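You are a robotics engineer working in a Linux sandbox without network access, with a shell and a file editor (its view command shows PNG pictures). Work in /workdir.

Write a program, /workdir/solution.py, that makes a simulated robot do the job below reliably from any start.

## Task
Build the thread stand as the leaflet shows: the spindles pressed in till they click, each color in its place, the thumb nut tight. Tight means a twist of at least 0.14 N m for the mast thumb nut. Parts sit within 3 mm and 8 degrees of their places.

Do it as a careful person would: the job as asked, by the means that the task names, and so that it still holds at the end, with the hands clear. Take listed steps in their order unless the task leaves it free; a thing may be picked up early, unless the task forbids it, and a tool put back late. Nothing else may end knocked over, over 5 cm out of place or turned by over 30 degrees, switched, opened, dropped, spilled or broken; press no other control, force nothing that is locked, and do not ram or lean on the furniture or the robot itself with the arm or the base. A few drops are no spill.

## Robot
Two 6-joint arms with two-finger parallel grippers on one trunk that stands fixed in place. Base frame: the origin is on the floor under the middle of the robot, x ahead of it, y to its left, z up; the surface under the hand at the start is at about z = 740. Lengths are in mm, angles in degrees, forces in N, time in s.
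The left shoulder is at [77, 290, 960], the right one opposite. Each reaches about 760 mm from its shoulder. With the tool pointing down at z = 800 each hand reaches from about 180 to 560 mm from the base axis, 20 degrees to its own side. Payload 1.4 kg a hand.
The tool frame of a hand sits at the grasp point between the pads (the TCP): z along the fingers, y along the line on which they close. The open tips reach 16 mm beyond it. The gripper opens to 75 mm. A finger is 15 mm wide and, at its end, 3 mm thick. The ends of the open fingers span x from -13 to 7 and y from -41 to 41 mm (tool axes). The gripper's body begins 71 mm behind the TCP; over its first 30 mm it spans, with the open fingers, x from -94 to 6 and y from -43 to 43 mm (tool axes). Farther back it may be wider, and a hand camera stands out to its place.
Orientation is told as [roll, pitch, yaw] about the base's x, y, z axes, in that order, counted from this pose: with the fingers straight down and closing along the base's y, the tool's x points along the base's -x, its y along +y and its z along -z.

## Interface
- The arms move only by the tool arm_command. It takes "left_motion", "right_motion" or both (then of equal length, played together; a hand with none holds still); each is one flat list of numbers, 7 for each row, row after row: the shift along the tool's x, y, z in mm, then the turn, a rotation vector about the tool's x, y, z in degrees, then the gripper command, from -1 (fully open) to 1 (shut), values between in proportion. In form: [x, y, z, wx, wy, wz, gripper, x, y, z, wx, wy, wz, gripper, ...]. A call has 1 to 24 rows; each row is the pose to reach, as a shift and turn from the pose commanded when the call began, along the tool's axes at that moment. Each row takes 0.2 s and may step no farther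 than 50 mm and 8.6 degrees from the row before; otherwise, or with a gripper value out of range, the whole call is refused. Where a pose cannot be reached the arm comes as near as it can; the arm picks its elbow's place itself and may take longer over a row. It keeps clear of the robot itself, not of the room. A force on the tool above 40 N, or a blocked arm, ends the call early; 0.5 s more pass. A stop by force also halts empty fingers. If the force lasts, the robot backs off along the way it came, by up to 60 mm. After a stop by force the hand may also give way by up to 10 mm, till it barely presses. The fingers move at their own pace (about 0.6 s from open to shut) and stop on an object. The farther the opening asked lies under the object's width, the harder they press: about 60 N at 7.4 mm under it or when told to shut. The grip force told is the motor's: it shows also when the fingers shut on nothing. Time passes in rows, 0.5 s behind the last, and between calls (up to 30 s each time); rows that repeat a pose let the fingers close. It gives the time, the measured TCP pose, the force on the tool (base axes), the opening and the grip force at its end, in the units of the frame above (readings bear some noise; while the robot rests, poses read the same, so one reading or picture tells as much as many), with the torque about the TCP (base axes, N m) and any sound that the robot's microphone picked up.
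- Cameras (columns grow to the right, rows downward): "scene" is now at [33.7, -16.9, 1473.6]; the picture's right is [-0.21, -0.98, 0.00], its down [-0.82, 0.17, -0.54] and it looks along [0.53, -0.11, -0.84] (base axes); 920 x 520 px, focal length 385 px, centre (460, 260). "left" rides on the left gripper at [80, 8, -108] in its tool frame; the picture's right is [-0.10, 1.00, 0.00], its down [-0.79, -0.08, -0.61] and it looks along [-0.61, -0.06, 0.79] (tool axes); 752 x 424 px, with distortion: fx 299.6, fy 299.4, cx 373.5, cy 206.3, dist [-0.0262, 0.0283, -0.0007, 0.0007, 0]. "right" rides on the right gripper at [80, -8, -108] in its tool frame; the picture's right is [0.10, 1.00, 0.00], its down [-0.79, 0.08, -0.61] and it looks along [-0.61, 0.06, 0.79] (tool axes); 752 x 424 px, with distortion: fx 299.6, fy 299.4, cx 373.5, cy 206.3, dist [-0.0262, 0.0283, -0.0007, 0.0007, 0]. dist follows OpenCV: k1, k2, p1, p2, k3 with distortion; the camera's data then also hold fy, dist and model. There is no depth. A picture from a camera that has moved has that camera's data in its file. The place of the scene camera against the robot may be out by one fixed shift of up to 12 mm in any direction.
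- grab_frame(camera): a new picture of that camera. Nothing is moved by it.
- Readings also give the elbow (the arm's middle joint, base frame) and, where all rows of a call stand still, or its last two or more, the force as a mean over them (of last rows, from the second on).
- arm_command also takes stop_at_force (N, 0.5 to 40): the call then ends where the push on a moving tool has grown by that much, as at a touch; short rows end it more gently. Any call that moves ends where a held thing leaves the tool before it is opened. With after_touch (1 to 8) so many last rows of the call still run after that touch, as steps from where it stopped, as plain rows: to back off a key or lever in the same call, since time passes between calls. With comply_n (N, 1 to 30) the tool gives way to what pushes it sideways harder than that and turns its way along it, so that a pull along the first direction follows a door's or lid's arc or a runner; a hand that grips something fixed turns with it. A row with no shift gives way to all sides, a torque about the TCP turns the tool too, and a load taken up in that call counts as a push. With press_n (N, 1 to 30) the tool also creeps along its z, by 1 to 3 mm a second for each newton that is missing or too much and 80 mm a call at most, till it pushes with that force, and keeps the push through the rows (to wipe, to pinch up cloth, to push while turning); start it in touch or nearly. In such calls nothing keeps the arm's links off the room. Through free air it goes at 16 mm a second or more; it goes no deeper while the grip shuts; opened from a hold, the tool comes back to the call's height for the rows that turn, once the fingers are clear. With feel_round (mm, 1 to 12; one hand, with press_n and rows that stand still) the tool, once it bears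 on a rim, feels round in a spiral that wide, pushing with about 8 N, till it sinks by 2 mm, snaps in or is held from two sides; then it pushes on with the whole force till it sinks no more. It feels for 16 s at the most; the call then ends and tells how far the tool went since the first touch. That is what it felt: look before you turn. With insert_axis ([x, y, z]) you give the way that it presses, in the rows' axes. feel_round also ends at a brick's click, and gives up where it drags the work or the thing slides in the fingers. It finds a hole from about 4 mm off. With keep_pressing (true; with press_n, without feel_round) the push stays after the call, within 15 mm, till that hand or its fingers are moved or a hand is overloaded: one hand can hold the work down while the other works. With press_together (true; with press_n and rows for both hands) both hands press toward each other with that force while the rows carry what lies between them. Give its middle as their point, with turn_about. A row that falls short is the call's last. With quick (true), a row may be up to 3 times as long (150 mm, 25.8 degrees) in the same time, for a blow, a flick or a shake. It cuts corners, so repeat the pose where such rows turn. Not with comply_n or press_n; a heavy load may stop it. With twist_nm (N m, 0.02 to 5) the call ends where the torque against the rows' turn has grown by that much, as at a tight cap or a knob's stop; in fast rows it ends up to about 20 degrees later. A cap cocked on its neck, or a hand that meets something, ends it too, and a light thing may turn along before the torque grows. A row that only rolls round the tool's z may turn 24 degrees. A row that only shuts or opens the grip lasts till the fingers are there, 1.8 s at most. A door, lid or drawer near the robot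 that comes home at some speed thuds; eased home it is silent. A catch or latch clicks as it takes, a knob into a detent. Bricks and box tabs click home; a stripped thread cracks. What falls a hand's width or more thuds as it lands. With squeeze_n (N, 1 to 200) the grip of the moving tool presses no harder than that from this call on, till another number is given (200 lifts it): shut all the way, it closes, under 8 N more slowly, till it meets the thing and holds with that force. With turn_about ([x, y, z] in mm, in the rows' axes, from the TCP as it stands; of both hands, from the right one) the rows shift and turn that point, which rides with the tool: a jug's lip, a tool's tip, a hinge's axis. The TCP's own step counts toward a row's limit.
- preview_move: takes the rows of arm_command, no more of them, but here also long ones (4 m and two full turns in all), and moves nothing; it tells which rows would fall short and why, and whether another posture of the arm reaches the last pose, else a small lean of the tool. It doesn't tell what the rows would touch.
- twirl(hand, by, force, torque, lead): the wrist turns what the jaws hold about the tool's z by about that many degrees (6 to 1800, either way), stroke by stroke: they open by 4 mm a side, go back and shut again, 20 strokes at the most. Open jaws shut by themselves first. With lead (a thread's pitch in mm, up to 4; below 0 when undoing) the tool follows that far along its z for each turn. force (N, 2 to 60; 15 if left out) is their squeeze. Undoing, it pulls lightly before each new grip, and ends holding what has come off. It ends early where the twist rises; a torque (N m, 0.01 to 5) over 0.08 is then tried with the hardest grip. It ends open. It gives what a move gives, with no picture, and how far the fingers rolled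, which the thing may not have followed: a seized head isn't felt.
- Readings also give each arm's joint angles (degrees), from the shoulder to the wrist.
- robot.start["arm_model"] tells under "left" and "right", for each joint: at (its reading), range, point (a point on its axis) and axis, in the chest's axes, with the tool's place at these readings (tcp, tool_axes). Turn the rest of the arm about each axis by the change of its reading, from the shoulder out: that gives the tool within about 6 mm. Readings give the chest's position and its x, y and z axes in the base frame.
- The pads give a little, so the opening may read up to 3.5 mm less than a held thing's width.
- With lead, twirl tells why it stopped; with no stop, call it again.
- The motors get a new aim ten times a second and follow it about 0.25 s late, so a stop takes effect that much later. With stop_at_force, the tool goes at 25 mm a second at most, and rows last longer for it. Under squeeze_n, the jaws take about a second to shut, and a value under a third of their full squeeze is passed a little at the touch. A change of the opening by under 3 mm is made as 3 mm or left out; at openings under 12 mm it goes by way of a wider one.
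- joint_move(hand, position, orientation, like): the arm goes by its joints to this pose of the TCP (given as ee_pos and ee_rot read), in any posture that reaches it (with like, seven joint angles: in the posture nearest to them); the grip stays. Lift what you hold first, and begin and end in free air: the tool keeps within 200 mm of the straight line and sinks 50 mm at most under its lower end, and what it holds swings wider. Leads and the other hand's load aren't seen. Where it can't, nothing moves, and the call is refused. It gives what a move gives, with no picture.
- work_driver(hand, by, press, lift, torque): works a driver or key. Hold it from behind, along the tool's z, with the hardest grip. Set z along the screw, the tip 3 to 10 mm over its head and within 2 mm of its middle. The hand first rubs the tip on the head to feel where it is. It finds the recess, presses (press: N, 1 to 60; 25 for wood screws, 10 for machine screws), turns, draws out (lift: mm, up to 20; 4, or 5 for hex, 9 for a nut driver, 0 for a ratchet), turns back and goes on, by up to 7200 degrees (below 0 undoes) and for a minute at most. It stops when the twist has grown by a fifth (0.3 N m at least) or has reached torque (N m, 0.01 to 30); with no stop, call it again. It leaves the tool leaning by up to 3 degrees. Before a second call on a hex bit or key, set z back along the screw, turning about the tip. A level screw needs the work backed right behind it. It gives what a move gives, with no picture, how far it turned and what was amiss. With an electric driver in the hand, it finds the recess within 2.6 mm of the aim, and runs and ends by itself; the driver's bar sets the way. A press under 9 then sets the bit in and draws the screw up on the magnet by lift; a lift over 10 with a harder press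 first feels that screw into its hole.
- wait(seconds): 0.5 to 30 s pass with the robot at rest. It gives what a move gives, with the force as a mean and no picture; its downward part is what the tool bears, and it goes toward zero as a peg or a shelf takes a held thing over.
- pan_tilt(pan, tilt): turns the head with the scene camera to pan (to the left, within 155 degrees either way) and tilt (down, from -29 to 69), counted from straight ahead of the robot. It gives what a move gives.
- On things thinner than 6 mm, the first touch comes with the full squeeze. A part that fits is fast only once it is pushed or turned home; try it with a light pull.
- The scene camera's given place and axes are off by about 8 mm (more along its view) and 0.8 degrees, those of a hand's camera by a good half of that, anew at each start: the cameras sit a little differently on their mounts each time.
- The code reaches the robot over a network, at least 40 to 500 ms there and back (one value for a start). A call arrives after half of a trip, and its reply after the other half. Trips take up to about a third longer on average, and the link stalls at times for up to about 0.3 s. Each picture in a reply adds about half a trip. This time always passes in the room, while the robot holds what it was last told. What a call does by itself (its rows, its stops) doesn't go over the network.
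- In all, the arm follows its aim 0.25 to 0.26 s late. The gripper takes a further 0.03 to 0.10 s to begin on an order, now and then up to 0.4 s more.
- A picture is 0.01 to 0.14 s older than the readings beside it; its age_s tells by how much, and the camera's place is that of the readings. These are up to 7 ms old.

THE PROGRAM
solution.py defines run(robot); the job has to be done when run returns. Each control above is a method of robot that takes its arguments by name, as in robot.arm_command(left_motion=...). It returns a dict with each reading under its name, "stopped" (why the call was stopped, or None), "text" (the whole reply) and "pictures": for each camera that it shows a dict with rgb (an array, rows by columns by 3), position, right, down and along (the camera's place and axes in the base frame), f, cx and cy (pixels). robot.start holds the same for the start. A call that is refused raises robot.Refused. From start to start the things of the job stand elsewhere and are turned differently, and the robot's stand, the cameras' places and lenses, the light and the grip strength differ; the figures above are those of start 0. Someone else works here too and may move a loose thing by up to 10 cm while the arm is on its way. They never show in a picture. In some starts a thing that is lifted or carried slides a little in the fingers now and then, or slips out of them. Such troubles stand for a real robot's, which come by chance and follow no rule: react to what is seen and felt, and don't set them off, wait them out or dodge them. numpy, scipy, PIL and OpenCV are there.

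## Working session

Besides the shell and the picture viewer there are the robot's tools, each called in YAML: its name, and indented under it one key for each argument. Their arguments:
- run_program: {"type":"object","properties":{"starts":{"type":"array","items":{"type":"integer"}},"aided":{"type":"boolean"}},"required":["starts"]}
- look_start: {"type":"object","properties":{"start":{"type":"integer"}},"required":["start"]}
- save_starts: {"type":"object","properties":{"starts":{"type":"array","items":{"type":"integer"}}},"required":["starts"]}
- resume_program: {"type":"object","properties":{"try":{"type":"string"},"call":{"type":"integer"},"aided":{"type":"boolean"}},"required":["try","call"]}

Start 0 reads:
clock: 0.0
left_ee_pos: [307.6, 124.2, 971.2]
left_ee_rot: [0.4, 0.8, -0.1]
left_ft_force: [0.4, -0.5, 0.1]
left_ft_torque: [-0.01, 0.0, 0.01]
left_grip_width: 74.9
left_grip_force: 0.1
left_joint angles: [31.0, 15.8, 0.0, 88.7, 76.4, 89.9, 30.9]
left_elbow: [139.0, 253.0, 1214.1]
right_ee_pos: [288.7, -164.0, 992.8]
right_ee_rot: [-0.1, 0.7, 0.0]
right_ft_force: [0.3, -0.8, 0.8]
right_ft_torque: [0.04, 0.0, 0.0]
right_grip_width: 74.9
right_grip_force: 0.1
right_joint angles: [26.4, 7.8, 0.0, 93.5, 79.4, 89.8, 26.4]
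right_elbow: [110.1, -275.1, 1221.9]
chest position: [0.1, 0.1, 960.1]
chest axes: [[1.0, -0.0004, 0.0], [0.0004, 1.0, 0.0], [0.0, 0.0, 1.0]]
head pan, tilt: [-12.0, 57.5]
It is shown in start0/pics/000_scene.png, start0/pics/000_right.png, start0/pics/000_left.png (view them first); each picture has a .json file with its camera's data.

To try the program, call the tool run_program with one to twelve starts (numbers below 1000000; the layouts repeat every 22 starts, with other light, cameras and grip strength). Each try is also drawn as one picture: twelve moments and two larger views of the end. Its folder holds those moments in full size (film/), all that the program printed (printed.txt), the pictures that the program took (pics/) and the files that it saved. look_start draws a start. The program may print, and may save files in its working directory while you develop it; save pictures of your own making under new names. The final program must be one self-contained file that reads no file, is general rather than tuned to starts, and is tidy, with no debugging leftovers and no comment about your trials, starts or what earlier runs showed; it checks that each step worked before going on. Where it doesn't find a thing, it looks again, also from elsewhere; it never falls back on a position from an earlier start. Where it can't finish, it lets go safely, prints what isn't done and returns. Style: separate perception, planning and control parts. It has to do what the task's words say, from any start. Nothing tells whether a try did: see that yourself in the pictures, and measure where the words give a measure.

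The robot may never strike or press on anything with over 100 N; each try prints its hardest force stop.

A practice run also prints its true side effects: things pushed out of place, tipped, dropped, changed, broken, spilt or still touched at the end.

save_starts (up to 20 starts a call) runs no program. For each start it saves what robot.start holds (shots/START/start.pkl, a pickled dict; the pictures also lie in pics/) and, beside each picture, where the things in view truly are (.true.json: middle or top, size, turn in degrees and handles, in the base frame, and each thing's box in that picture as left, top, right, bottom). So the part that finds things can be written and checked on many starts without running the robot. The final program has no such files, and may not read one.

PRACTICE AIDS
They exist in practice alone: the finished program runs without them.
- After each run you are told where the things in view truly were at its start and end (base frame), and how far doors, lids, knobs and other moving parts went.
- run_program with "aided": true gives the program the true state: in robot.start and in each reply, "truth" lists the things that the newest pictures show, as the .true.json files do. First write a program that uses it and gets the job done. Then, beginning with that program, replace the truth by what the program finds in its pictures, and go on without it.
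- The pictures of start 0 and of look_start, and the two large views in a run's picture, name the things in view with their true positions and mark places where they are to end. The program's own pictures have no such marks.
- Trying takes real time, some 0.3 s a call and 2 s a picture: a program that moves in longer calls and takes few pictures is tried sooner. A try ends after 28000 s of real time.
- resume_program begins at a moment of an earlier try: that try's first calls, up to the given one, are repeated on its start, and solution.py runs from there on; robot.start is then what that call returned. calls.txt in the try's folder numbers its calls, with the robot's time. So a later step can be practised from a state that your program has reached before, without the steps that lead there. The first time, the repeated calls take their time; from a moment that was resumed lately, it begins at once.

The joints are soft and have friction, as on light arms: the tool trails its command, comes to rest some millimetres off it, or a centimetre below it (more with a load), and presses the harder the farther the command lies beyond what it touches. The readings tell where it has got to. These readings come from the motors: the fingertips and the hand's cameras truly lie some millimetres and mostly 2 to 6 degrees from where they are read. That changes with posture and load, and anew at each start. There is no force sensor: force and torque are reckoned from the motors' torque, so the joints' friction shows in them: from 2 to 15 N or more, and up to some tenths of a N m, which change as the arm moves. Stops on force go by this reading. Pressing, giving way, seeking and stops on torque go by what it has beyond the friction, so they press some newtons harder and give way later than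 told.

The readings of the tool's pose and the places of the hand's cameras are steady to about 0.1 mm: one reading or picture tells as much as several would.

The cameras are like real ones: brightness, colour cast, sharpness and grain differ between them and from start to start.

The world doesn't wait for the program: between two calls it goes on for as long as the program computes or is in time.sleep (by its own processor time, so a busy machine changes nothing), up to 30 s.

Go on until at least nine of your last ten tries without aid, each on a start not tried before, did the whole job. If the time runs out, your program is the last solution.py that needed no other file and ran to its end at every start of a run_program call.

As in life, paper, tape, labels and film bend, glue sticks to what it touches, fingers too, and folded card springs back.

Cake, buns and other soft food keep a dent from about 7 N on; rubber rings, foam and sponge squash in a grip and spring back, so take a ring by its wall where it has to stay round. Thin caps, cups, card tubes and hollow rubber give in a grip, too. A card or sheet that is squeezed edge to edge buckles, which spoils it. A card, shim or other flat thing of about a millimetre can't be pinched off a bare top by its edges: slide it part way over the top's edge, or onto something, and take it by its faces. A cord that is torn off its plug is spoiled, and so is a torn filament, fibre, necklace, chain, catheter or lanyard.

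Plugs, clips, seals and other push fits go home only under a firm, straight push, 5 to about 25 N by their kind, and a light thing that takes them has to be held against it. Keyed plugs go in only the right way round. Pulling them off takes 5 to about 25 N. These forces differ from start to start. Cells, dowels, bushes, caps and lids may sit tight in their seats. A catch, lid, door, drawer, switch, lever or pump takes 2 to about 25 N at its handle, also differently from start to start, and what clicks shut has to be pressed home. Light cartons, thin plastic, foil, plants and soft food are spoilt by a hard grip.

```bash
cd /workdir; ls -laR . | head -50; cat start0/pics/*.json; nproc; free -g; python3 -c "import numpy, scipy, cv2, PIL; print(numpy.__version__, scipy.__version__, cv2.__version__, PIL.__version__)"; python3 --version
```

```text
.:
total 16
drwxr-xr-x  4 agent agent 4096 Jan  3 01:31 .
drwxr-xr-x 22 root  root  4096 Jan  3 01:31 ..
drwxr-xr-x  2 agent agent 4096 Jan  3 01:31 pics
drwxr-xr-x  3 agent agent 4096 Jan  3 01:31 start0

./pics:
total 8
drwxr-xr-x 2 agent agent 4096 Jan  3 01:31 .
drwxr-xr-x 4 agent agent 4096 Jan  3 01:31 ..

./start0:
total 12
drwxr-xr-x 3 agent agent 4096 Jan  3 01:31 .
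drwxr-xr-x 4 agent agent 4096 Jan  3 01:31 ..
drwxr-xr-x 2 agent agent 4096 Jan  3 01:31 pics

./start0/pics:
total 1600
drwxr-xr-x 2 agent agent   4096 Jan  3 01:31 .
drwxr-xr-x 3 agent agent   4096 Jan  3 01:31 ..
-rw-r--r-- 1 agent agent    276 Jan  1  1970 000_left.json
-rw-r--r-- 1 agent agent 366993 Jan  1  1970 000_left.png
-rw-r--r-- 1 agent agent    276 Jan  1  1970 000_right.json
-rw-r--r-- 1 agent agent 482723 Jan  1  1970 000_right.png
-rw-r--r-- 1 agent agent    195 Jan  1  1970 000_scene.json
-rw-r--r-- 1 agent agent 762587 Jan  1  1970 000_scene.png
{"position": [228.1, 131.0, 1080.3], "right": [0.1007, 0.9949, 0.0054], "down": [0.7954, -0.0838, 0.6003], "along": [0.5977, -0.0561, -0.7997], "f": 299.6, "cx": 373.5, "cy": 206.3, "fy": 299.4, "dist": [-0.0262, 0.0283, -0.0007, 0.0007, 0], "model": "radial", "age_s": 0.042}{"position": [208.7, -170.9, 1101.9], "right": [-0.0975, 0.9953, -0.0009], "down": [0.7946, 0.0783, 0.6021], "along": [0.5992, 0.058, -0.7984], "f": 299.6, "cx": 373.5, "cy": 206.3, "fy": 299.4, "dist": [-0.0262, 0.0283, -0.0007, 0.0007, 0], "model": "radial", "age_s": 0.026}{"position": [33.7, -16.9, 1473.6], "right": [-0.2075, -0.9782, 0.0], "down": [-0.8248, 0.1749, -0.5377], "along": [0.526, -0.1115, -0.8432], "f": 385.1, "cx": 460.0, "cy": 260.0, "age_s": 0.037}2
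               total        used        free      shared  buff/cache   available
Mem:               3           0           3           0           0           3
Swap:              0           0           0
2.3.5 1.16.1 4.12.0 12.3.0
Python 3.13.15
```

View /workdir/start0/pics/000_scene.png

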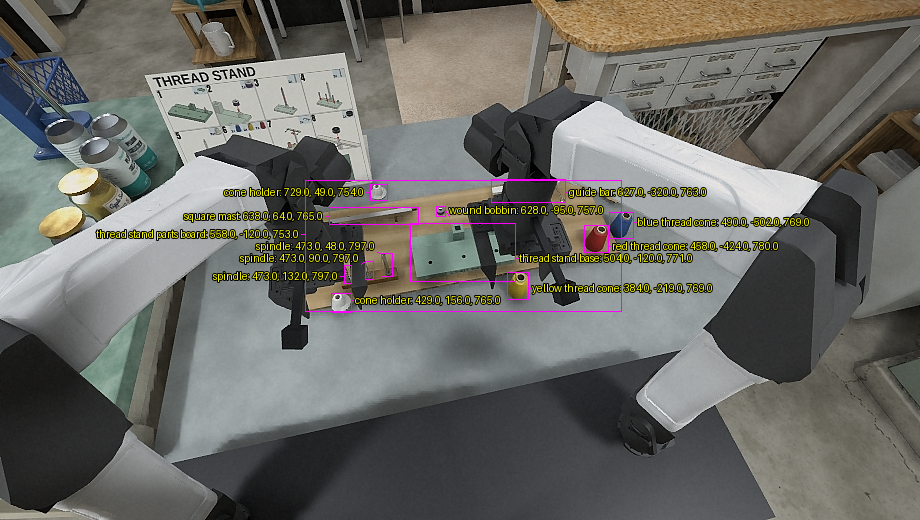

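View /workdir/start0/pics/000_right.png

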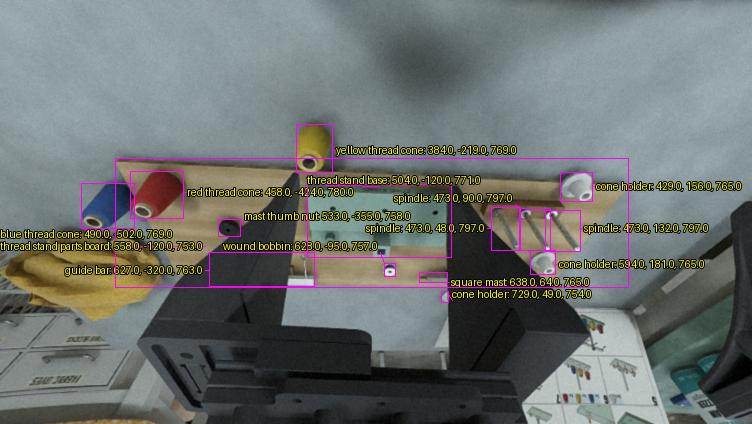

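View /workdir/start0/pics/000_left.png

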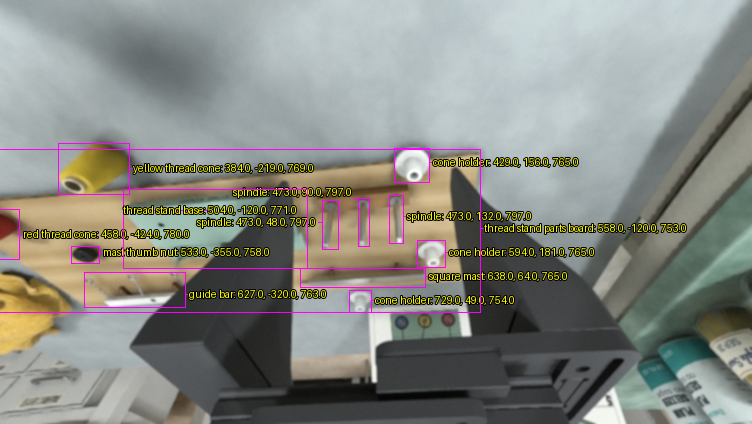

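save_starts:
  starts: [0,1,2,3,4,5,6,7,8,9,10,11,12,13,14,15,16,17,18,19]

```text
shots/0: start.pkl, pics/000_scene.true.json, pics/000_right.true.json, pics/000_left.true.json
shots/1: start.pkl, pics/000_scene.true.json, pics/000_right.true.json, pics/000_left.true.json
shots/2: start.pkl, pics/000_scene.true.json, pics/000_right.true.json, pics/000_left.true.json
shots/3: start.pkl, pics/000_scene.true.json, pics/000_right.true.json, pics/000_left.true.json
shots/4: start.pkl, pics/000_scene.true.json, pics/000_right.true.json, pics/000_left.true.json
shots/5: start.pkl, pics/000_scene.true.json, pics/000_right.true.json, pics/000_left.true.json
shots/6: start.pkl, pics/000_scene.true.json, pics/000_right.true.json, pics/000_left.true.json
shots/7: start.pkl, pics/000_scene.true.json, pics/000_right.true.json, pics/000_left.true.json
shots/8: start.pkl, pics/000_scene.true.json, pics/000_right.true.json, pics/000_left.true.json
shots/9: start.pkl, pics/000_scene.true.json, pics/000_right.true.json, pics/000_left.true.json
shots/10: start.pkl, pics/000_scene.true.json, pics/000_right.true.json, pics/000_left.true.json
shots/11: start.pkl, pics/000_scene.true.json, pics/000_right.true.json, pics/000_left.true.json
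shots/12: start.pkl, pics/000_scene.true.json, pics/000_right.true.json, pics/000_left.true.json
shots/13: start.pkl, pics/000_scene.true.json, pics/000_right.true.json, pics/000_left.true.json
shots/14: start.pkl, pics/000_scene.true.json, pics/000_right.true.json, pics/000_left.true.json
shots/15: start.pkl, pics/000_scene.true.json, pics/000_right.true.json, pics/000_left.true.json
shots/16: start.pkl, pics/000_scene.true.json, pics/000_right.true.json, pics/000_left.true.json
shots/17: start.pkl, pics/000_scene.true.json, pics/000_right.true.json, pics/000_left.true.json
shots/18: start.pkl, pics/000_scene.true.json, pics/000_right.true.json, pics/000_left.true.json
shots/19: start.pkl, pics/000_scene.true.json, pics/000_right.true.json, pics/000_left.true.json
```

```bash
cd /workdir; find . -type f | head -30; cat shots/0/pics/*scene*.true.json
```

```text
./shots/3/start.pkl
./shots/3/pics/000_scene.png
./shots/3/pics/000_left.json
./shots/3/pics/000_left.png
./shots/3/pics/000_scene.json
./shots/3/pics/000_scene.true.json
./shots/3/pics/000_right.true.json
./shots/3/pics/000_right.png
./shots/3/pics/000_left.true.json
./shots/3/pics/000_right.json
./shots/8/start.pkl
./shots/8/pics/000_scene.png
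./shots/8/pics/000_left.json
./shots/8/pics/000_left.png
./shots/8/pics/000_scene.json
./shots/8/pics/000_scene.true.json
./shots/8/pics/000_right.true.json
./shots/8/pics/000_right.png
./shots/8/pics/000_left.true.json
./shots/8/pics/000_right.json
./shots/5/start.pkl
./shots/5/pics/000_scene.png
./shots/5/pics/000_left.json
./shots/5/pics/000_left.png
./shots/5/pics/000_scene.json
./shots/5/pics/000_scene.true.json
./shots/5/pics/000_right.true.json
./shots/5/pics/000_right.png
./shots/5/pics/000_left.true.json
./shots/5/pics/000_right.json
{"time_s": 0.0, "things": [{"name": "cone holder", "centre": [429.0, 156.0, 765.0], "size": [42.0, 42.0, 29.0], "yaw": 86.0, "tilt": 0, "foot_top_z": [751.0, 780.0], "box": [331, 293, 351, 312]}, {"name": "red thread cone", "centre": [458.0, -424.0, 780.0], "size": [44.0, 44.0, 58.0], "yaw": -68.0, "tilt": 0, "foot_top_z": [751.0, 809.0], "box": [584, 225, 608, 252]}, {"name": "cone holder", "centre": [594.0, 181.0, 765.0], "size": [42.0, 42.0, 29.0], "yaw": 82.0, "tilt": 0, "foot_top_z": [751.0, 780.0]}, {"name": "yellow thread cone", "centre": [384.0, -219.0, 769.0], "size": [44.0, 44.0, 58.0], "yaw": 152.0, "tilt": 0, "foot_top_z": [740.0, 798.0], "box": [507, 272, 528, 299]}, {"name": "cone holder", "centre": [729.0, 49.0, 754.0], "size": [42.0, 42.0, 29.0], "yaw": -88.0, "tilt": 0, "foot_top_z": [740.0, 769.0], "box": [370, 184, 387, 200]}, {"name": "blue thread cone", "centre": [490.0, -502.0, 769.0], "size": [44.0, 44.0, 58.0], "yaw": -67.0, "tilt": 0, "foot_top_z": [740.0, 798.0], "box": [609, 212, 633, 238]}, {"name": "square mast", "centre": [638.0, 64.0, 765.0], "size": [12.0, 12.0, 211.0], "yaw": 44.0, "tilt": 90, "foot_top_z": [759.0, 771.0], "box": [329, 207, 418, 224]}, {"name": "guide bar", "centre": [627.0, -320.0,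 763.0], "size": [176.0, 79.0, 8.0], "yaw": -90.0, "tilt": 0, "foot_top_z": [759.0, 767.0], "box": [491, 179, 565, 202]}, {"name": "wound bobbin", "centre": [628.0, -95.0, 757.0], "size": [21.0, 20.0, 12.0], "yaw": -90.0, "tilt": 0, "foot_top_z": [751.0, 763.0], "box": [436, 206, 445, 216]}, {"name": "spindle", "centre": [473.0, 132.0, 797.0], "size": [16.0, 16.0, 88.0], "yaw": -90.0, "tilt": 0, "foot_top_z": [753.0, 841.0], "box": [344, 265, 351, 283]}, {"name": "spindle", "centre": [473.0, 90.0, 797.0], "size": [16.0, 16.0, 88.0], "yaw": -90.0, "tilt": 0, "foot_top_z": [753.0, 841.0], "box": [365, 261, 373, 279]}, {"name": "spindle", "centre": [473.0, 48.0, 797.0], "size": [16.0, 16.0, 88.0], "yaw": -90.0, "tilt": 0, "foot_top_z": [753.0, 841.0], "box": [381, 253, 392, 276]}, {"name": "mast thumb nut", "centre": [533.0, -355.0, 758.0], "size": [28.0, 28.0, 15.0], "yaw": -138.0, "tilt": 0, "foot_top_z": [751.0, 766.0]}, {"name": "thread stand base", "centre": [504.0, -120.0, 771.0], "size": [220.0, 113.0, 40.0], "yaw": -90.0, "tilt": 0, "foot_top_z": [751.0, 791.0], "box": [410, 223, 515, 281]}, {"name": "thread stand parts board", "centre": [558.0, -120.0, 753.0], "size": [720.0, 260.0, 27.0], "yaw": -90.0, "tilt": 0, "foot_top_z": [740.0, 767.0], "box": [305, 180, 621, 311]}]}
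```

```bash
cd /workdir; python3 -c "
import pickle, numpy as np
d=pickle.load(open('shots/0/start.pkl','rb'))
for k,v in d.items():
    if k=='pictures':
        for c,p in v.items():
            print(c,{a:(b if a!='rgb' else b.shape) for a,b in p.items()})
    else: print(k,':',v)
"
mkdir -p v; python3 -c "
from PIL import Image
import numpy as np
for g in range(5):
    ims=[Image.open(f'shots/{i}/pics/000_scene.png') for i in range(g*4,g*4+4)]
    W=Image.new('RGB',(1840,1040))
    for k,im in enumerate(ims): W.paste(im,((k%2)*920,(k//2)*520))
    W.save(f'v/sc{g}.png')
"
```

```text
stopped : None
text : clock: 0.0
left_ee_pos: [307.6, 124.2, 971.2]
left_ee_rot: [0.4, 0.8, -0.1]
left_ft_force: [0.4, -0.5, 0.1]
left_ft_torque: [-0.01, 0.0, 0.01]
left_grip_width: 74.9
left_grip_force: 0.1
left_joint angles: [31.0, 15.8, 0.0, 88.7, 76.4, 89.9, 30.9]
left_elbow: [139.0, 253.0, 1214.1]
right_ee_pos: [288.7, -164.0, 992.8]
right_ee_rot: [-0.1, 0.7, 0.0]
right_ft_force: [0.3, -0.8, 0.8]
right_ft_torque: [0.04, 0.0, 0.0]
right_grip_width: 74.9
right_grip_force: 0.1
right_joint angles: [26.4, 7.8, 0.0, 93.5, 79.4, 89.8, 26.4]
right_elbow: [110.1, -275.1, 1221.9]
chest position: [0.1, 0.1, 960.1]
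chest axes: [[1.0, -0.0004, 0.0], [0.0004, 1.0, 0.0], [0.0, 0.0, 1.0]]
head pan, tilt: [-12.0, 57.5]
clock : 0.0
left_ee_pos : [307.6, 124.2, 971.2]
left_ee_rot : [0.4, 0.8, -0.1]
left_ft_force : [0.4, -0.5, 0.1]
left_ft_torque : [-0.01, 0.0, 0.01]
left_grip_width : 74.9
left_grip_force : 0.1
left_joint angles : [31.0, 15.8, 0.0, 88.7, 76.4, 89.9, 30.9]
left_elbow : [139.0, 253.0, 1214.1]
right_ee_pos : [288.7, -164.0, 992.8]
right_ee_rot : [-0.1, 0.7, 0.0]
right_ft_force : [0.3, -0.8, 0.8]
right_ft_torque : [0.04, 0.0, 0.0]
right_grip_width : 74.9
right_grip_force : 0.1
right_joint angles : [26.4, 7.8, 0.0, 93.5, 79.4, 89.8, 26.4]
right_elbow : [110.1, -275.1, 1221.9]
chest position : [0.1, 0.1, 960.1]
chest axes : [[1.0, -0.0004, 0.0], [0.0004, 1.0, 0.0], [0.0, 0.0, 1.0]]
head pan, tilt : [-12.0, 57.5]
scene {'position': array([  33.7,  -16.9, 1473.6]), 'right': array([-0.2075, -0.9782,  0.    ]), 'down': array([-0.8248,  0.1749, -0.5377]), 'along': array([ 0.526 , -0.1115, -0.8432]), 'f': 385.1, 'cx': 460.0, 'cy': 260.0, 'age_s': 0.037, 'rgb': (520, 920, 3)}
right {'position': array([ 208.7, -170.9, 1101.9]), 'right': array([-9.750e-02,  9.953e-01, -9.000e-04]), 'down': array([0.7946, 0.0783, 0.6021]), 'along': array([ 0.5992,  0.058 , -0.7984]), 'f': 299.6, 'cx': 373.5, 'cy': 206.3, 'fy': 299.4, 'dist': array([-0.0262,  0.0283, -0.0007,  0.0007,  0.    ]), 'model': 'radial', 'age_s': 0.026, 'rgb': (424, 752, 3)}
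left {'position': array([ 228.1,  131. , 1080.3]), 'right': array([0.1007, 0.9949, 0.0054]), 'down': array([ 0.7954, -0.0838,  0.6003]), 'along': array([ 0.5977, -0.0561, -0.7997]), 'f': 299.6, 'cx': 373.5, 'cy': 206.3, 'fy': 299.4, 'dist': array([-0.0262,  0.0283, -0.0007,  0.0007,  0.    ]), 'model': 'radial', 'age_s': 0.042, 'rgb': (424, 752, 3)}
arm_model : {'left': {'at': [31.03, 15.77, 0.0, 88.73, 76.38, 89.91, 30.92], 'range': [[-148.0, 173.0], [-88.0, 118.0], [0.0, 0.0], [2.0, 175.0], [-88.0, 88.0], [2.0, 178.0], [-118.0, 118.0]], 'point': [[60.0, 300.0, -40.9], [77.1, 289.7, 0.0], [77.1, 289.7, 0.0], [138.6, 252.7, 254.1], [354.7, 122.7, 250.8], [387.6, 102.9, 176.2], [353.3, 123.5, 141.5]], 'axis': [[0.0, 0.0, -1.0], [0.5154, 0.8569, 0.0], [0.0, 0.0, 0.0], [0.5154, 0.8569, 0.0], [0.5154, 0.8569, 0.0], [0.8568, -0.5154, -0.0153], [0.0139, -0.0065, 0.9999]], 'slides': [False, False, False, False, False, False, False], 'tcp': [307.5, 124.4, 11.2], 'tool_axes': [[-0.9999, 0.0018, 0.0139], [0.0019, 1.0, 0.0065], [-0.0139, 0.0065, -0.9999]]}, 'right': {'at': [26.43, 7.78, 0.0, 93.48, 79.42, 89.81, 26.37], 'range': [[-148.0, 173.0], [-88.0, 118.0], [0.0, 0.0], [2.0, 175.0], [-88.0, 88.0], [2.0, 178.0], [-118.0, 118.0]], 'point': [[60.0, -300.0, -40.9], [77.9, -291.1, 0.0], [77.9, -291.1, 0.0], [109.9, -275.2, 261.6], [335.6, -163.0, 272.6], [370.2, -145.8, 198.1], [334.4, -163.5, 163.3]], 'axis': [[0.0, 0.0, 1.0], [-0.4451, 0.8955, 0.0], [0.0, 0.0, 0.0], [-0.4451, 0.8955, 0.0], [-0.4451, 0.8955, 0.0], [-0.8954, -0.4451, 0.0119], [-0.0121, -0.0024, -0.9999]], 'slides': [False, False, False, False, False, False, False], 'tcp': [288.8, -163.9, 32.8], 'tool_axes': [[-0.9999, -0.0011, 0.0121], [-0.0011, 1.0, -0.0024], [-0.0121, -0.0024, -0.9999]]}}
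```

View /workdir/v/sc0.png

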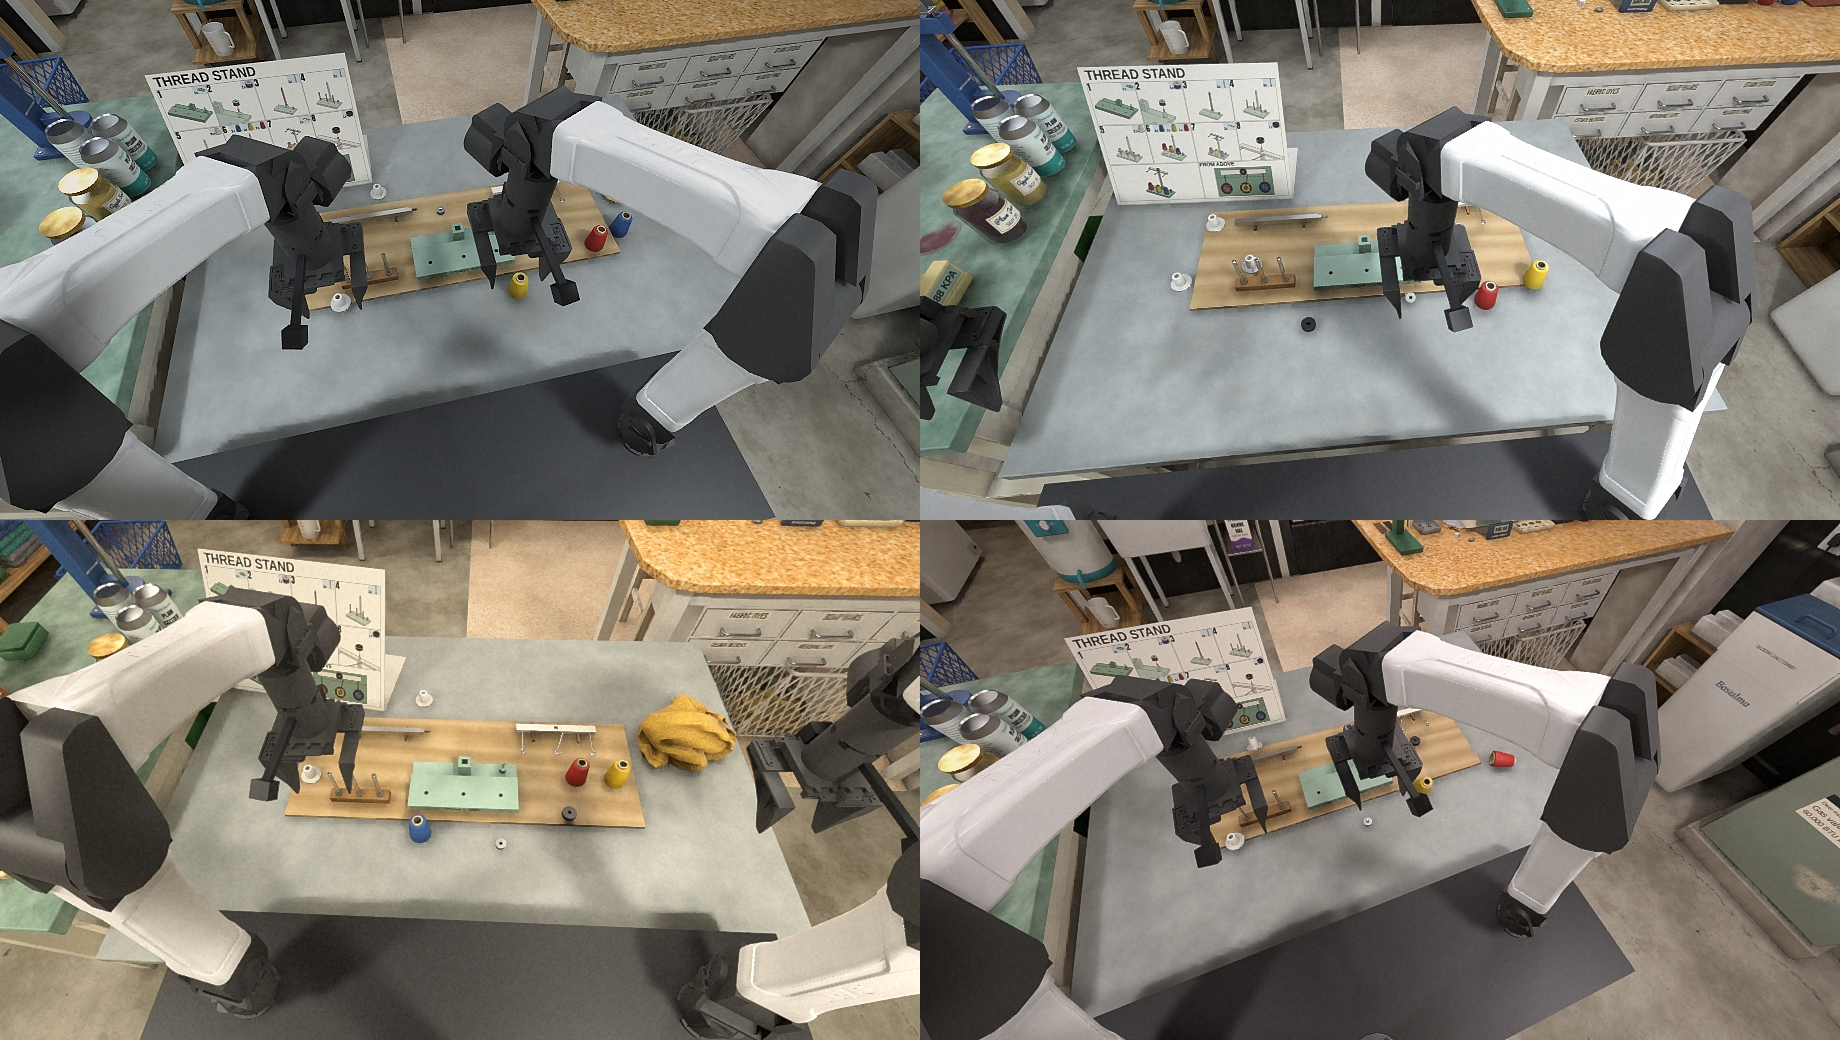

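```bash
cd /workdir; cat > tab.py <<'E'
import json,sys,glob,pickle
for i in map(int,sys.argv[1:]):
    T={}
    for c in ('scene','left','right'):
        for t in json.load(open(f'shots/{i}/pics/000_{c}.true.json'))['things']:
            T[(t['name'],tuple(t['centre']))]=t
    d=pickle.load(open(f'shots/{i}/start.pkl','rb'))
    print('--',i,d['left_ee_pos'],d['right_ee_pos'],d['head pan, tilt'],d['chest position'])
    s=''
    for k in sorted(T):
        t=T[k]
        s+=f"{t['name'].replace('thread ','').replace('stand ','')}{[int(x) for x in t['centre']]}y{int(t['yaw'])}"+(f"T{t['tilt']}" if t['tilt'] else '')+'; '
    print(s)
E
python3 tab.py $(seq 0 19)
python3 -c "
from PIL import Image
im=Image.open('shots/1/pics/000_scene.png').crop((150,55,390,215)).resize((1440,960),Image.LANCZOS); im.save('v/leaf.png')"
```

```text
-- 0 [307.6, 124.2, 971.2] [288.7, -164.0, 992.8] [-12.0, 57.5] [0.1, 0.1, 960.1]
blue cone[490, -502, 769]y-67; cone holder[429, 156, 765]y86; cone holder[594, 181, 765]y82; cone holder[729, 49, 754]y-88; guide bar[627, -320, 763]y-90; mast thumb nut[533, -355, 758]y-138; red cone[458, -424, 780]y-68; spindle[473, 48, 797]y-90; spindle[473, 90, 797]y-90; spindle[473, 132, 797]y-90; square mast[638, 64, 765]y44T90; base[504, -120, 771]y-90; parts board[558, -120, 753]y-90; wound bobbin[628, -95, 757]y-90; yellow cone[384, -219, 769]y152; 
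-- 1 [235.1, 491.0, 971.3] [321.5, -90.5, 971.8] [-5.4, 54.4] [0.1, -0.1, 960.0]Traceback (most recent call last):
  File "/workdir/tab.py", line 12, in <module>
    s+=f"{t['name'].replace('thread ','').replace('stand ','')}{[int(x) for x in t['centre']]}y{int(t['yaw'])}"+(f"T{t['tilt']}" if t['tilt'] else '')+'; '
                                                                                                    ~^^^^^^^
KeyError: 'yaw'
```

View /workdir/v/leaf.png

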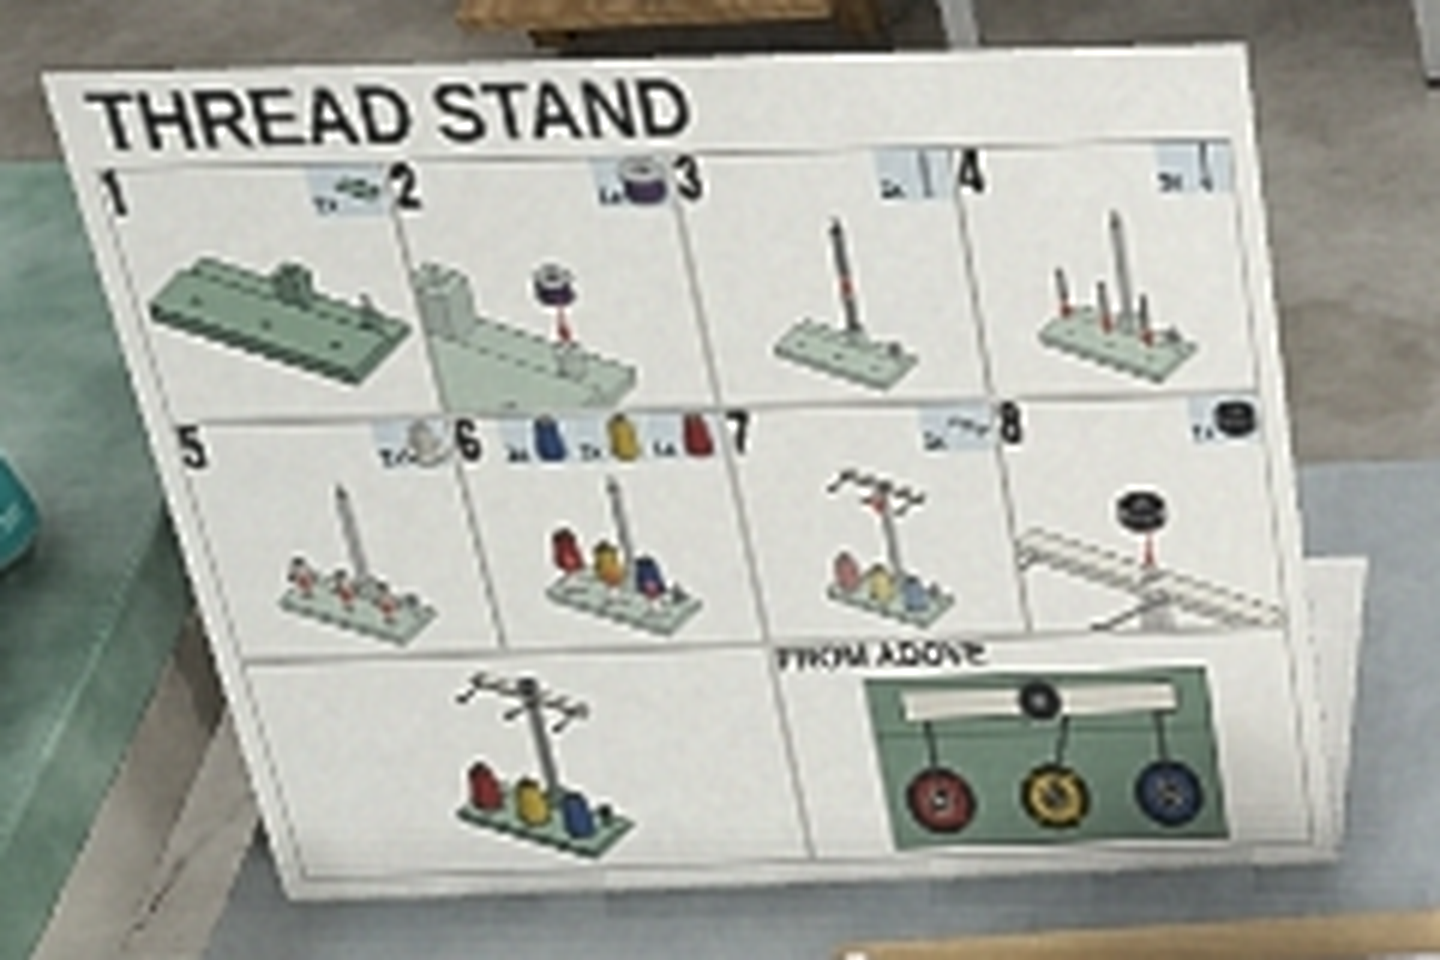

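```bash
cd /workdir; cat > tab.py <<'E'
import json,sys,glob,pickle
for i in map(int,sys.argv[1:]):
    T={}
    for c in ('scene','left','right'):
        for t in json.load(open(f'shots/{i}/pics/000_{c}.true.json'))['things']:
            T[(t['name'],tuple(t.get('centre',t.get('top',[0]))))]=t
    d=pickle.load(open(f'shots/{i}/start.pkl','rb'))
    print('--',i,[int(x) for x in d['left_ee_pos']],[int(x) for x in d['right_ee_pos']],d['head pan, tilt'])
    s=''
    for k in sorted(T):
        t=T[k]
        if 'yaw' not in t: s+=str({a:b for a,b in t.items() if a!='box'}) if i==1 else t['name']+str([int(x) for x in k[1]])+'; '; continue
        if t['name'] in('spindle',) : continue
        s+=f"{t['name'].replace('thread ','').replace('stand ','').replace('cone holder','H').replace(' cone','').replace('mast thumb ','').replace('square ','').replace('wound ','').replace('guide ','').replace('parts ','')}{','.join(str(int(x)) for x in t['centre'])}"+(f"y{int(t['yaw'])}" if 'b' in t['name'][-5:] or t['tilt'] else '')+(f"T{t['tilt']}" if t['tilt'] else '')+'; '
    print(s)
E
python3 tab.py $(seq 0 19)
```

```text
-- 0 [307, 124, 971] [288, -164, 992] [-12.0, 57.5]
blue490,-502,769; H429,156,765; H594,181,765; H729,49,754; bar627,-320,763y-90; nut533,-355,758y-138; red458,-424,780; mast638,64,765y44T90; base504,-120,771y-90; board558,-120,753y-90; bobbin628,-95,757y-90; yellow384,-219,769; 
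-- 1 [235, 491, 971] [321, -90, 971] [-5.4, 54.4]
blue594,-220,780; H548,371,754; H573,223,765; H695,317,765; bar677,-220,763y-90; jar sealer415,780,970; {'name': 'jar sealer head', 'centre': [370.0, 770.0, 1027.0], 'handles': [[370.0, 755.0, 1065.0]], 'moves': 'slides', 'axis': [0.0, 0.0, -1.0], 'now': 0.2, 'shut_open': [0.0, 36.0]}nut424,102,747y159; red450,-256,769; mast688,164,765y44T90; base554,-20,771y-90; bobbin468,-104,751y-84T41; yellow483,-364,780; 
-- 2 [321, 231, 971] [283, -430, 969] [2.2, 58.1]
blue351,112,769; H472,355,765; H702,136,754; bar577,-170,763y-90; nut397,-180,758y94; red484,-203,780; mast588,215,765y44T90; base455,30,771y-90; board508,30,753y-90; bobbin333,-46,746y22; yellow t-shirt[610, -456, 768]; yellow483,-283,780; 
-- 3 [318, 96, 972] [298, -144, 992] [-21.0, 57.3]
blue620,-172,780; H430,168,765; H574,167,765; H700,81,761y17T24; bar627,-320,763y-90; nut551,-337,758y-89; red412,-530,759y-19T96; mast638,64,765y46T90; base504,-120,771y-90; board558,-120,753y-90; bobbin371,-134,746y-37; yellow404,-294,774y-128T18; 
-- 4 [277, 436, 969] [365, -203, 971] [-21.9, 62.9]
blue378,-430,759y-80T96; H413,189,761y109T21; H523,39,765; H566,208,765; bar627,-320,763y-90; jar sealer365,680,970; jar sealer pump[435, 700, 996]; nut419,-296,753y167T62; red377,-208,769; mast638,64,765y44T90; base504,-120,771y-90; board558,-120,753y-90; yellow491,-327,780; 
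-- 5 [263, 458, 1022] [312, -114, 971] [-21.5, 64.1]
blue343,-237,769; H395,267,765; H478,317,754; H653,155,761y56T21; bar577,-270,763y-90; jar sealer pump[385, 750, 996]; nut413,-227,758y-5; red397,-463,769; mast588,115,765y45T90; base454,-70,771y-90; board508,-70,753y-90; bobbin331,-75,746y-14; yellow353,-311,769; 
-- 6 [251, 474, 969] [271, -451, 970] [-14.0, 46.0]
blue524,-479,759y19T96; H530,333,754; H727,119,754; H730,30,754; bar627,-270,763y-90; jar sealer365,730,970; jar sealer head[320, 721, 1027]; jar sealer pump[435, 750, 996]; nut403,-78,747y16; red446,-230,780; mast638,114,765y44T90; bobbin543,-216,757y169; yellow384,-305,759y-84T96; 
-- 7 [262, 462, 969] [294, -155, 971] [-6.7, 54.4]
blue381,-207,769; H416,241,761y175T23; H496,313,754; H590,177,765; bar627,-270,763y-90; jar sealer365,730,970; jar sealer head[320, 721, 1027]; nut436,-340,758y118; red581,-415,780; mast638,114,765y44T90; base504,-70,771y-90; bobbin407,3,746y-12; yellow466,-218,780; 
-- 8 [303, 252, 1006] [321, -91, 971] [-3.3, 57.9]
blue447,-315,769; H516,230,765; H524,312,765; H567,416,765; bar577,-120,763y-90; nut394,-164,758y-23; red444,-243,780; mast588,265,765y46T90; base455,80,771y-90; board508,80,753y-90; bobbin603,-5,757y-20; yellow598,-253,780; 
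-- 9 [276, 443, 971] [292, -161, 1008] [-1.8, 58.0]
blue372,-271,759y91T96; H455,221,765; H549,43,765; H566,226,765; bar627,-320,763y-90; jar sealer365,680,970; jar sealer head[320, 671, 1027]; jar sealer pump[435, 700, 996]; nut628,-165,758y-90; red393,-367,769; mast638,64,765y45T90; bobbin627,-80,757y-7; yellow377,-481,759y114T96; 
-- 10 [259, 466, 971] [262, -458, 971] [-9.5, 64.4]
blue619,-345,780; canning lid580,680,951; H403,292,754; H492,296,765; H637,333,765; bar627,-220,763y-90; jar sealer365,780,970; nut532,-275,758y98; new plum jam jar580,680,896; red499,-212,780; mast638,165,765y46T90; bobbin381,-22,746y-94; yellow509,-437,759y-2T96; 
-- 11 [320, 230, 1010] [263, -76, 1015] [2.7, 57.2]
blue474,-234,780; H417,263,762y-17T26; H473,386,765; H566,268,765; bar627,-170,763y-90; nut396,-28,747y95; red570,-309,780; mast638,214,765y44T90; base505,30,771y-90; board558,30,753y-90; bobbin628,55,757y-90; yellow507,-376,769; 
-- 12 [232, 492, 970] [285, -428, 969] [16.3, 54.4]
blue538,-266,780; H391,372,754; H531,463,754; H566,285,765; bar627,-120,763y-90; jar sealer365,880,970; jar sealer head[320, 871, 1027]; nut430,-180,758y-59; red377,120,769; mast638,265,765y46T90; bobbin628,105,757y-90; yellow t-shirt[660, -406, 768]; yellow611,-264,780; 
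-- 13 [330, 214, 971] [319, -93, 971] [0.2, 62.6]
blue327,-194,759y91T97; H488,368,754; H610,314,765; H696,94,754; bar577,-220,763y-90; nut340,10,747y62; red340,-406,759y-57T96; mast588,165,765y48T90; base454,-20,771y-90; board508,-20,753y-90; bobbin324,90,746y42; yellow586,-351,780; 
-- 14 [283, 435, 970] [237, -488, 971] [-4.9, 54.9]
blue398,-271,769; H519,179,765; H563,103,765; H698,59,762y148T26; bar627,-320,763y-90; jar sealer365,680,970; jar sealer head[320, 671, 1027]; jar sealer pump[435, 700, 996]; nut414,-404,754y93T90; red531,-505,774y171T17; mast638,64,765y45T90; bobbin375,-192,746y-2; yellow481,-272,780; 
-- 15 [278, 438, 968] [304, -134, 999] [-14.1, 55.2]
blue381,-317,769; canning lid580,580,951; H434,201,765; H558,277,754; H682,164,765; bar627,-320,763y-90; jar sealer365,680,970; jar sealer pump[435, 700, 996]; nut465,-319,758y-148; red375,-219,769; mast638,64,765y45T90; base504,-120,771y-90; bobbin370,-69,746y-37; 
-- 16 [303, 138, 1020] [262, -463, 970] [-10.9, 58.5]
blue459,-182,780; H391,130,754; H403,292,754; H744,-73,754; bar627,-220,763y-90; nut430,-287,758y-88; red377,-223,769; mast638,164,765y43T90; base504,-20,771y-90; board558,-20,753y-90; bobbin537,-242,757y57; yellow t-shirt[660, -506, 768]; yellow516,-427,759y24T96; 
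-- 17 [348, 259, 971] [320, -90, 971] [7.1, 49.9]
blue466,-191,780; H417,233,762y55T25; H533,242,765; H710,224,754; bar627,-120,763y-90; nut401,-34,747y-148; red378,123,769; mast638,265,765y44T90; base504,80,771y-90; board558,80,753y-90; bobbin628,105,757y-90; yellow547,-259,780; 
-- 18 [273, 444, 970] [248, -479, 971] [-4.1, 57.1]
blue393,-225,769; H544,239,765; H589,126,765; H735,-178,754; bar627,-320,763y-90; jar sealer365,680,970; jar sealer head[320, 671, 1027]; jar sealer pump[435, 700, 996]; nut407,-103,747y-24; red491,-285,780; mast638,64,765y44T90; bobbin628,-95,757y-90; yellow514,-471,780; 
-- 19 [282, 431, 970] [315, -236, 971] [-9.4, 57.2]
blue394,-231,769; H510,255,761y-133T21; H612,251,762y136T25; H727,114,754; bar627,-320,763y-90; jar sealer365,680,970; jar sealer pump[435, 700, 996]; nut514,-343,758y133; red485,-267,780; mast638,64,765y43T90; base504,-120,771y-90; bobbin628,-95,757y-90; yellow452,-449,780; 
```

```bash
cd /workdir; python3 -c "
from PIL import Image
import numpy as np
for g in range(2):
    ims=[Image.open(f'shots/{i}/pics/000_scene.png').crop((150,40,800,380)) for i in range(4+g*8,4+g*8+8)]
    W=Image.new('RGB',(1950,1020))
    for k,im in enumerate(ims): W.paste(im,((k%3)*650,(k//3)*340))
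    W.save(f'v/sc{g}.png')
"
```

```text
(no output)
```

View /workdir/v/sc0.png

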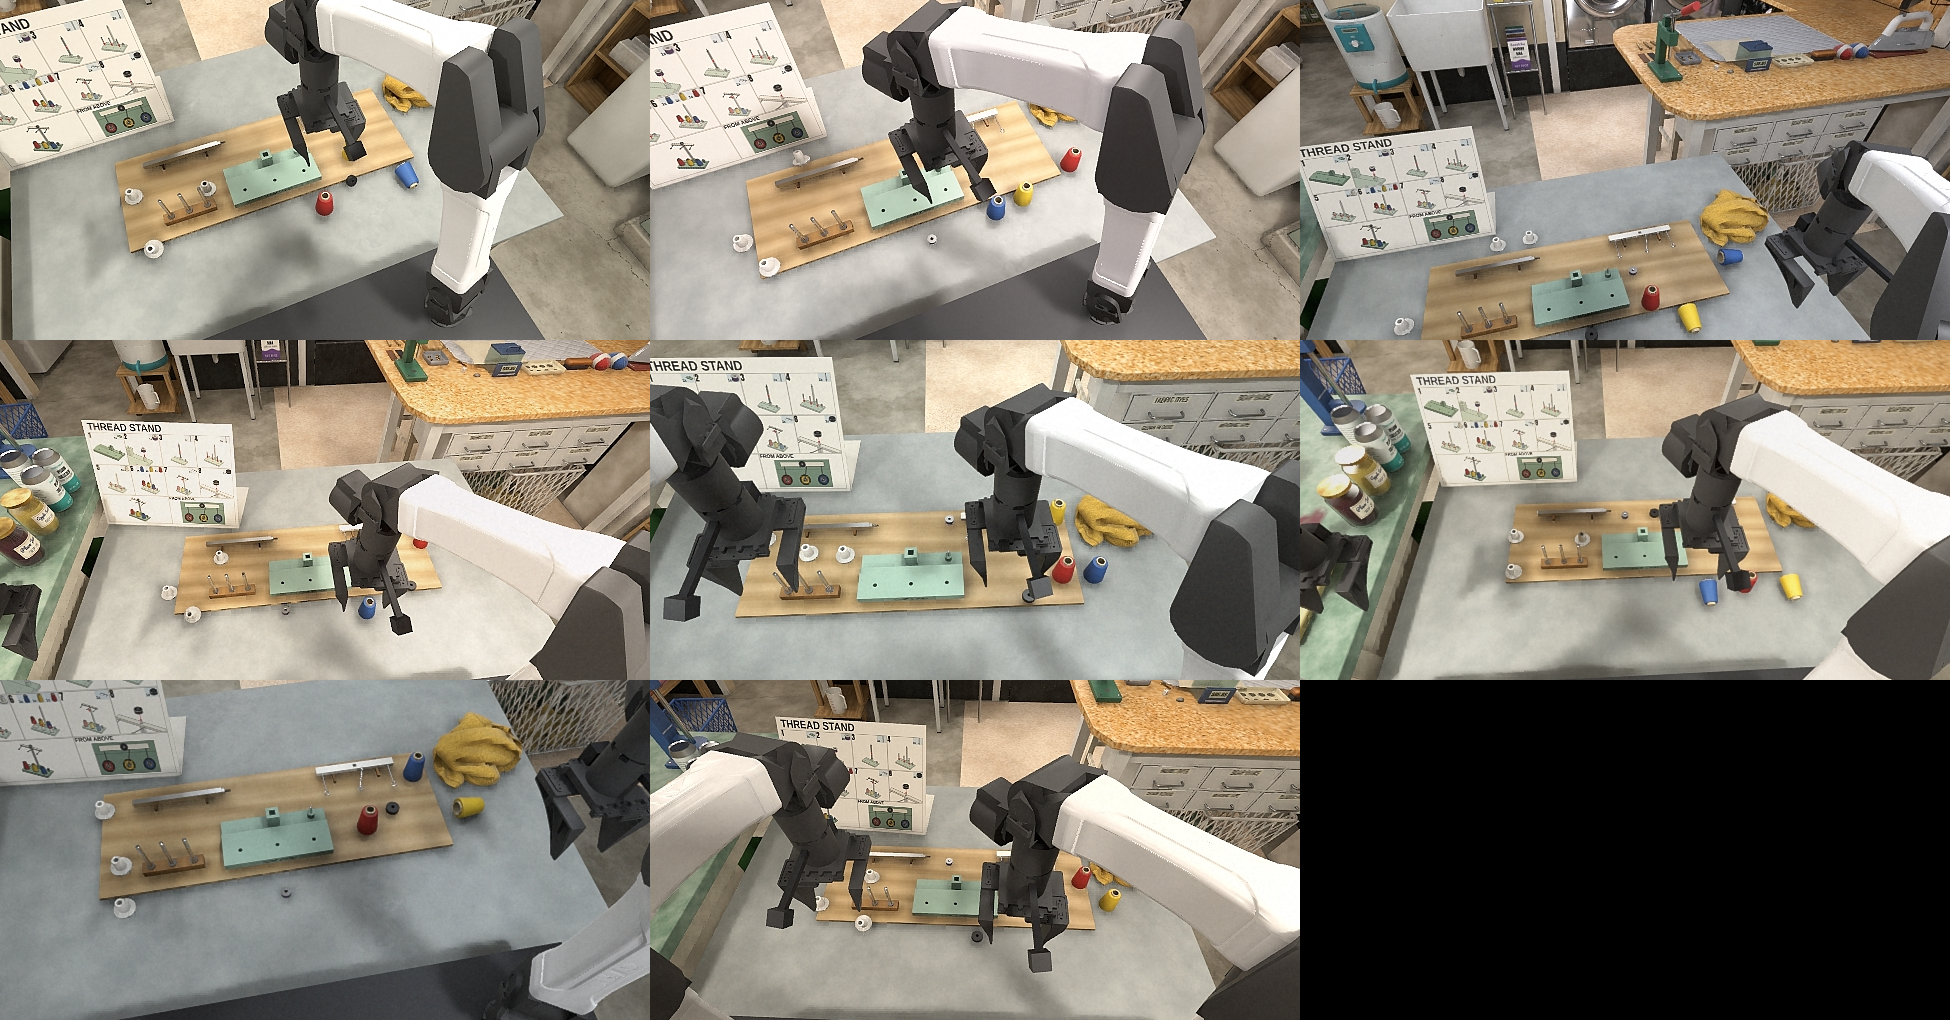

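save_starts:
  starts: [20,21,22,23,26,28,36,44]

```text
shots/20: start.pkl, pics/000_scene.true.json, pics/000_right.true.json, pics/000_left.true.json
shots/21: start.pkl, pics/000_scene.true.json, pics/000_right.true.json, pics/000_left.true.json
shots/22: start.pkl, pics/000_scene.true.json, pics/000_right.true.json, pics/000_left.true.json
shots/23: start.pkl, pics/000_scene.true.json, pics/000_right.true.json, pics/000_left.true.json
shots/26: start.pkl, pics/000_scene.true.json, pics/000_right.true.json, pics/000_left.true.json
shots/28: start.pkl, pics/000_scene.true.json, pics/000_right.true.json, pics/000_left.true.json
shots/36: start.pkl, pics/000_scene.true.json, pics/000_right.true.json, pics/000_left.true.json
shots/44: start.pkl, pics/000_scene.true.json, pics/000_right.true.json, pics/000_left.true.json
```

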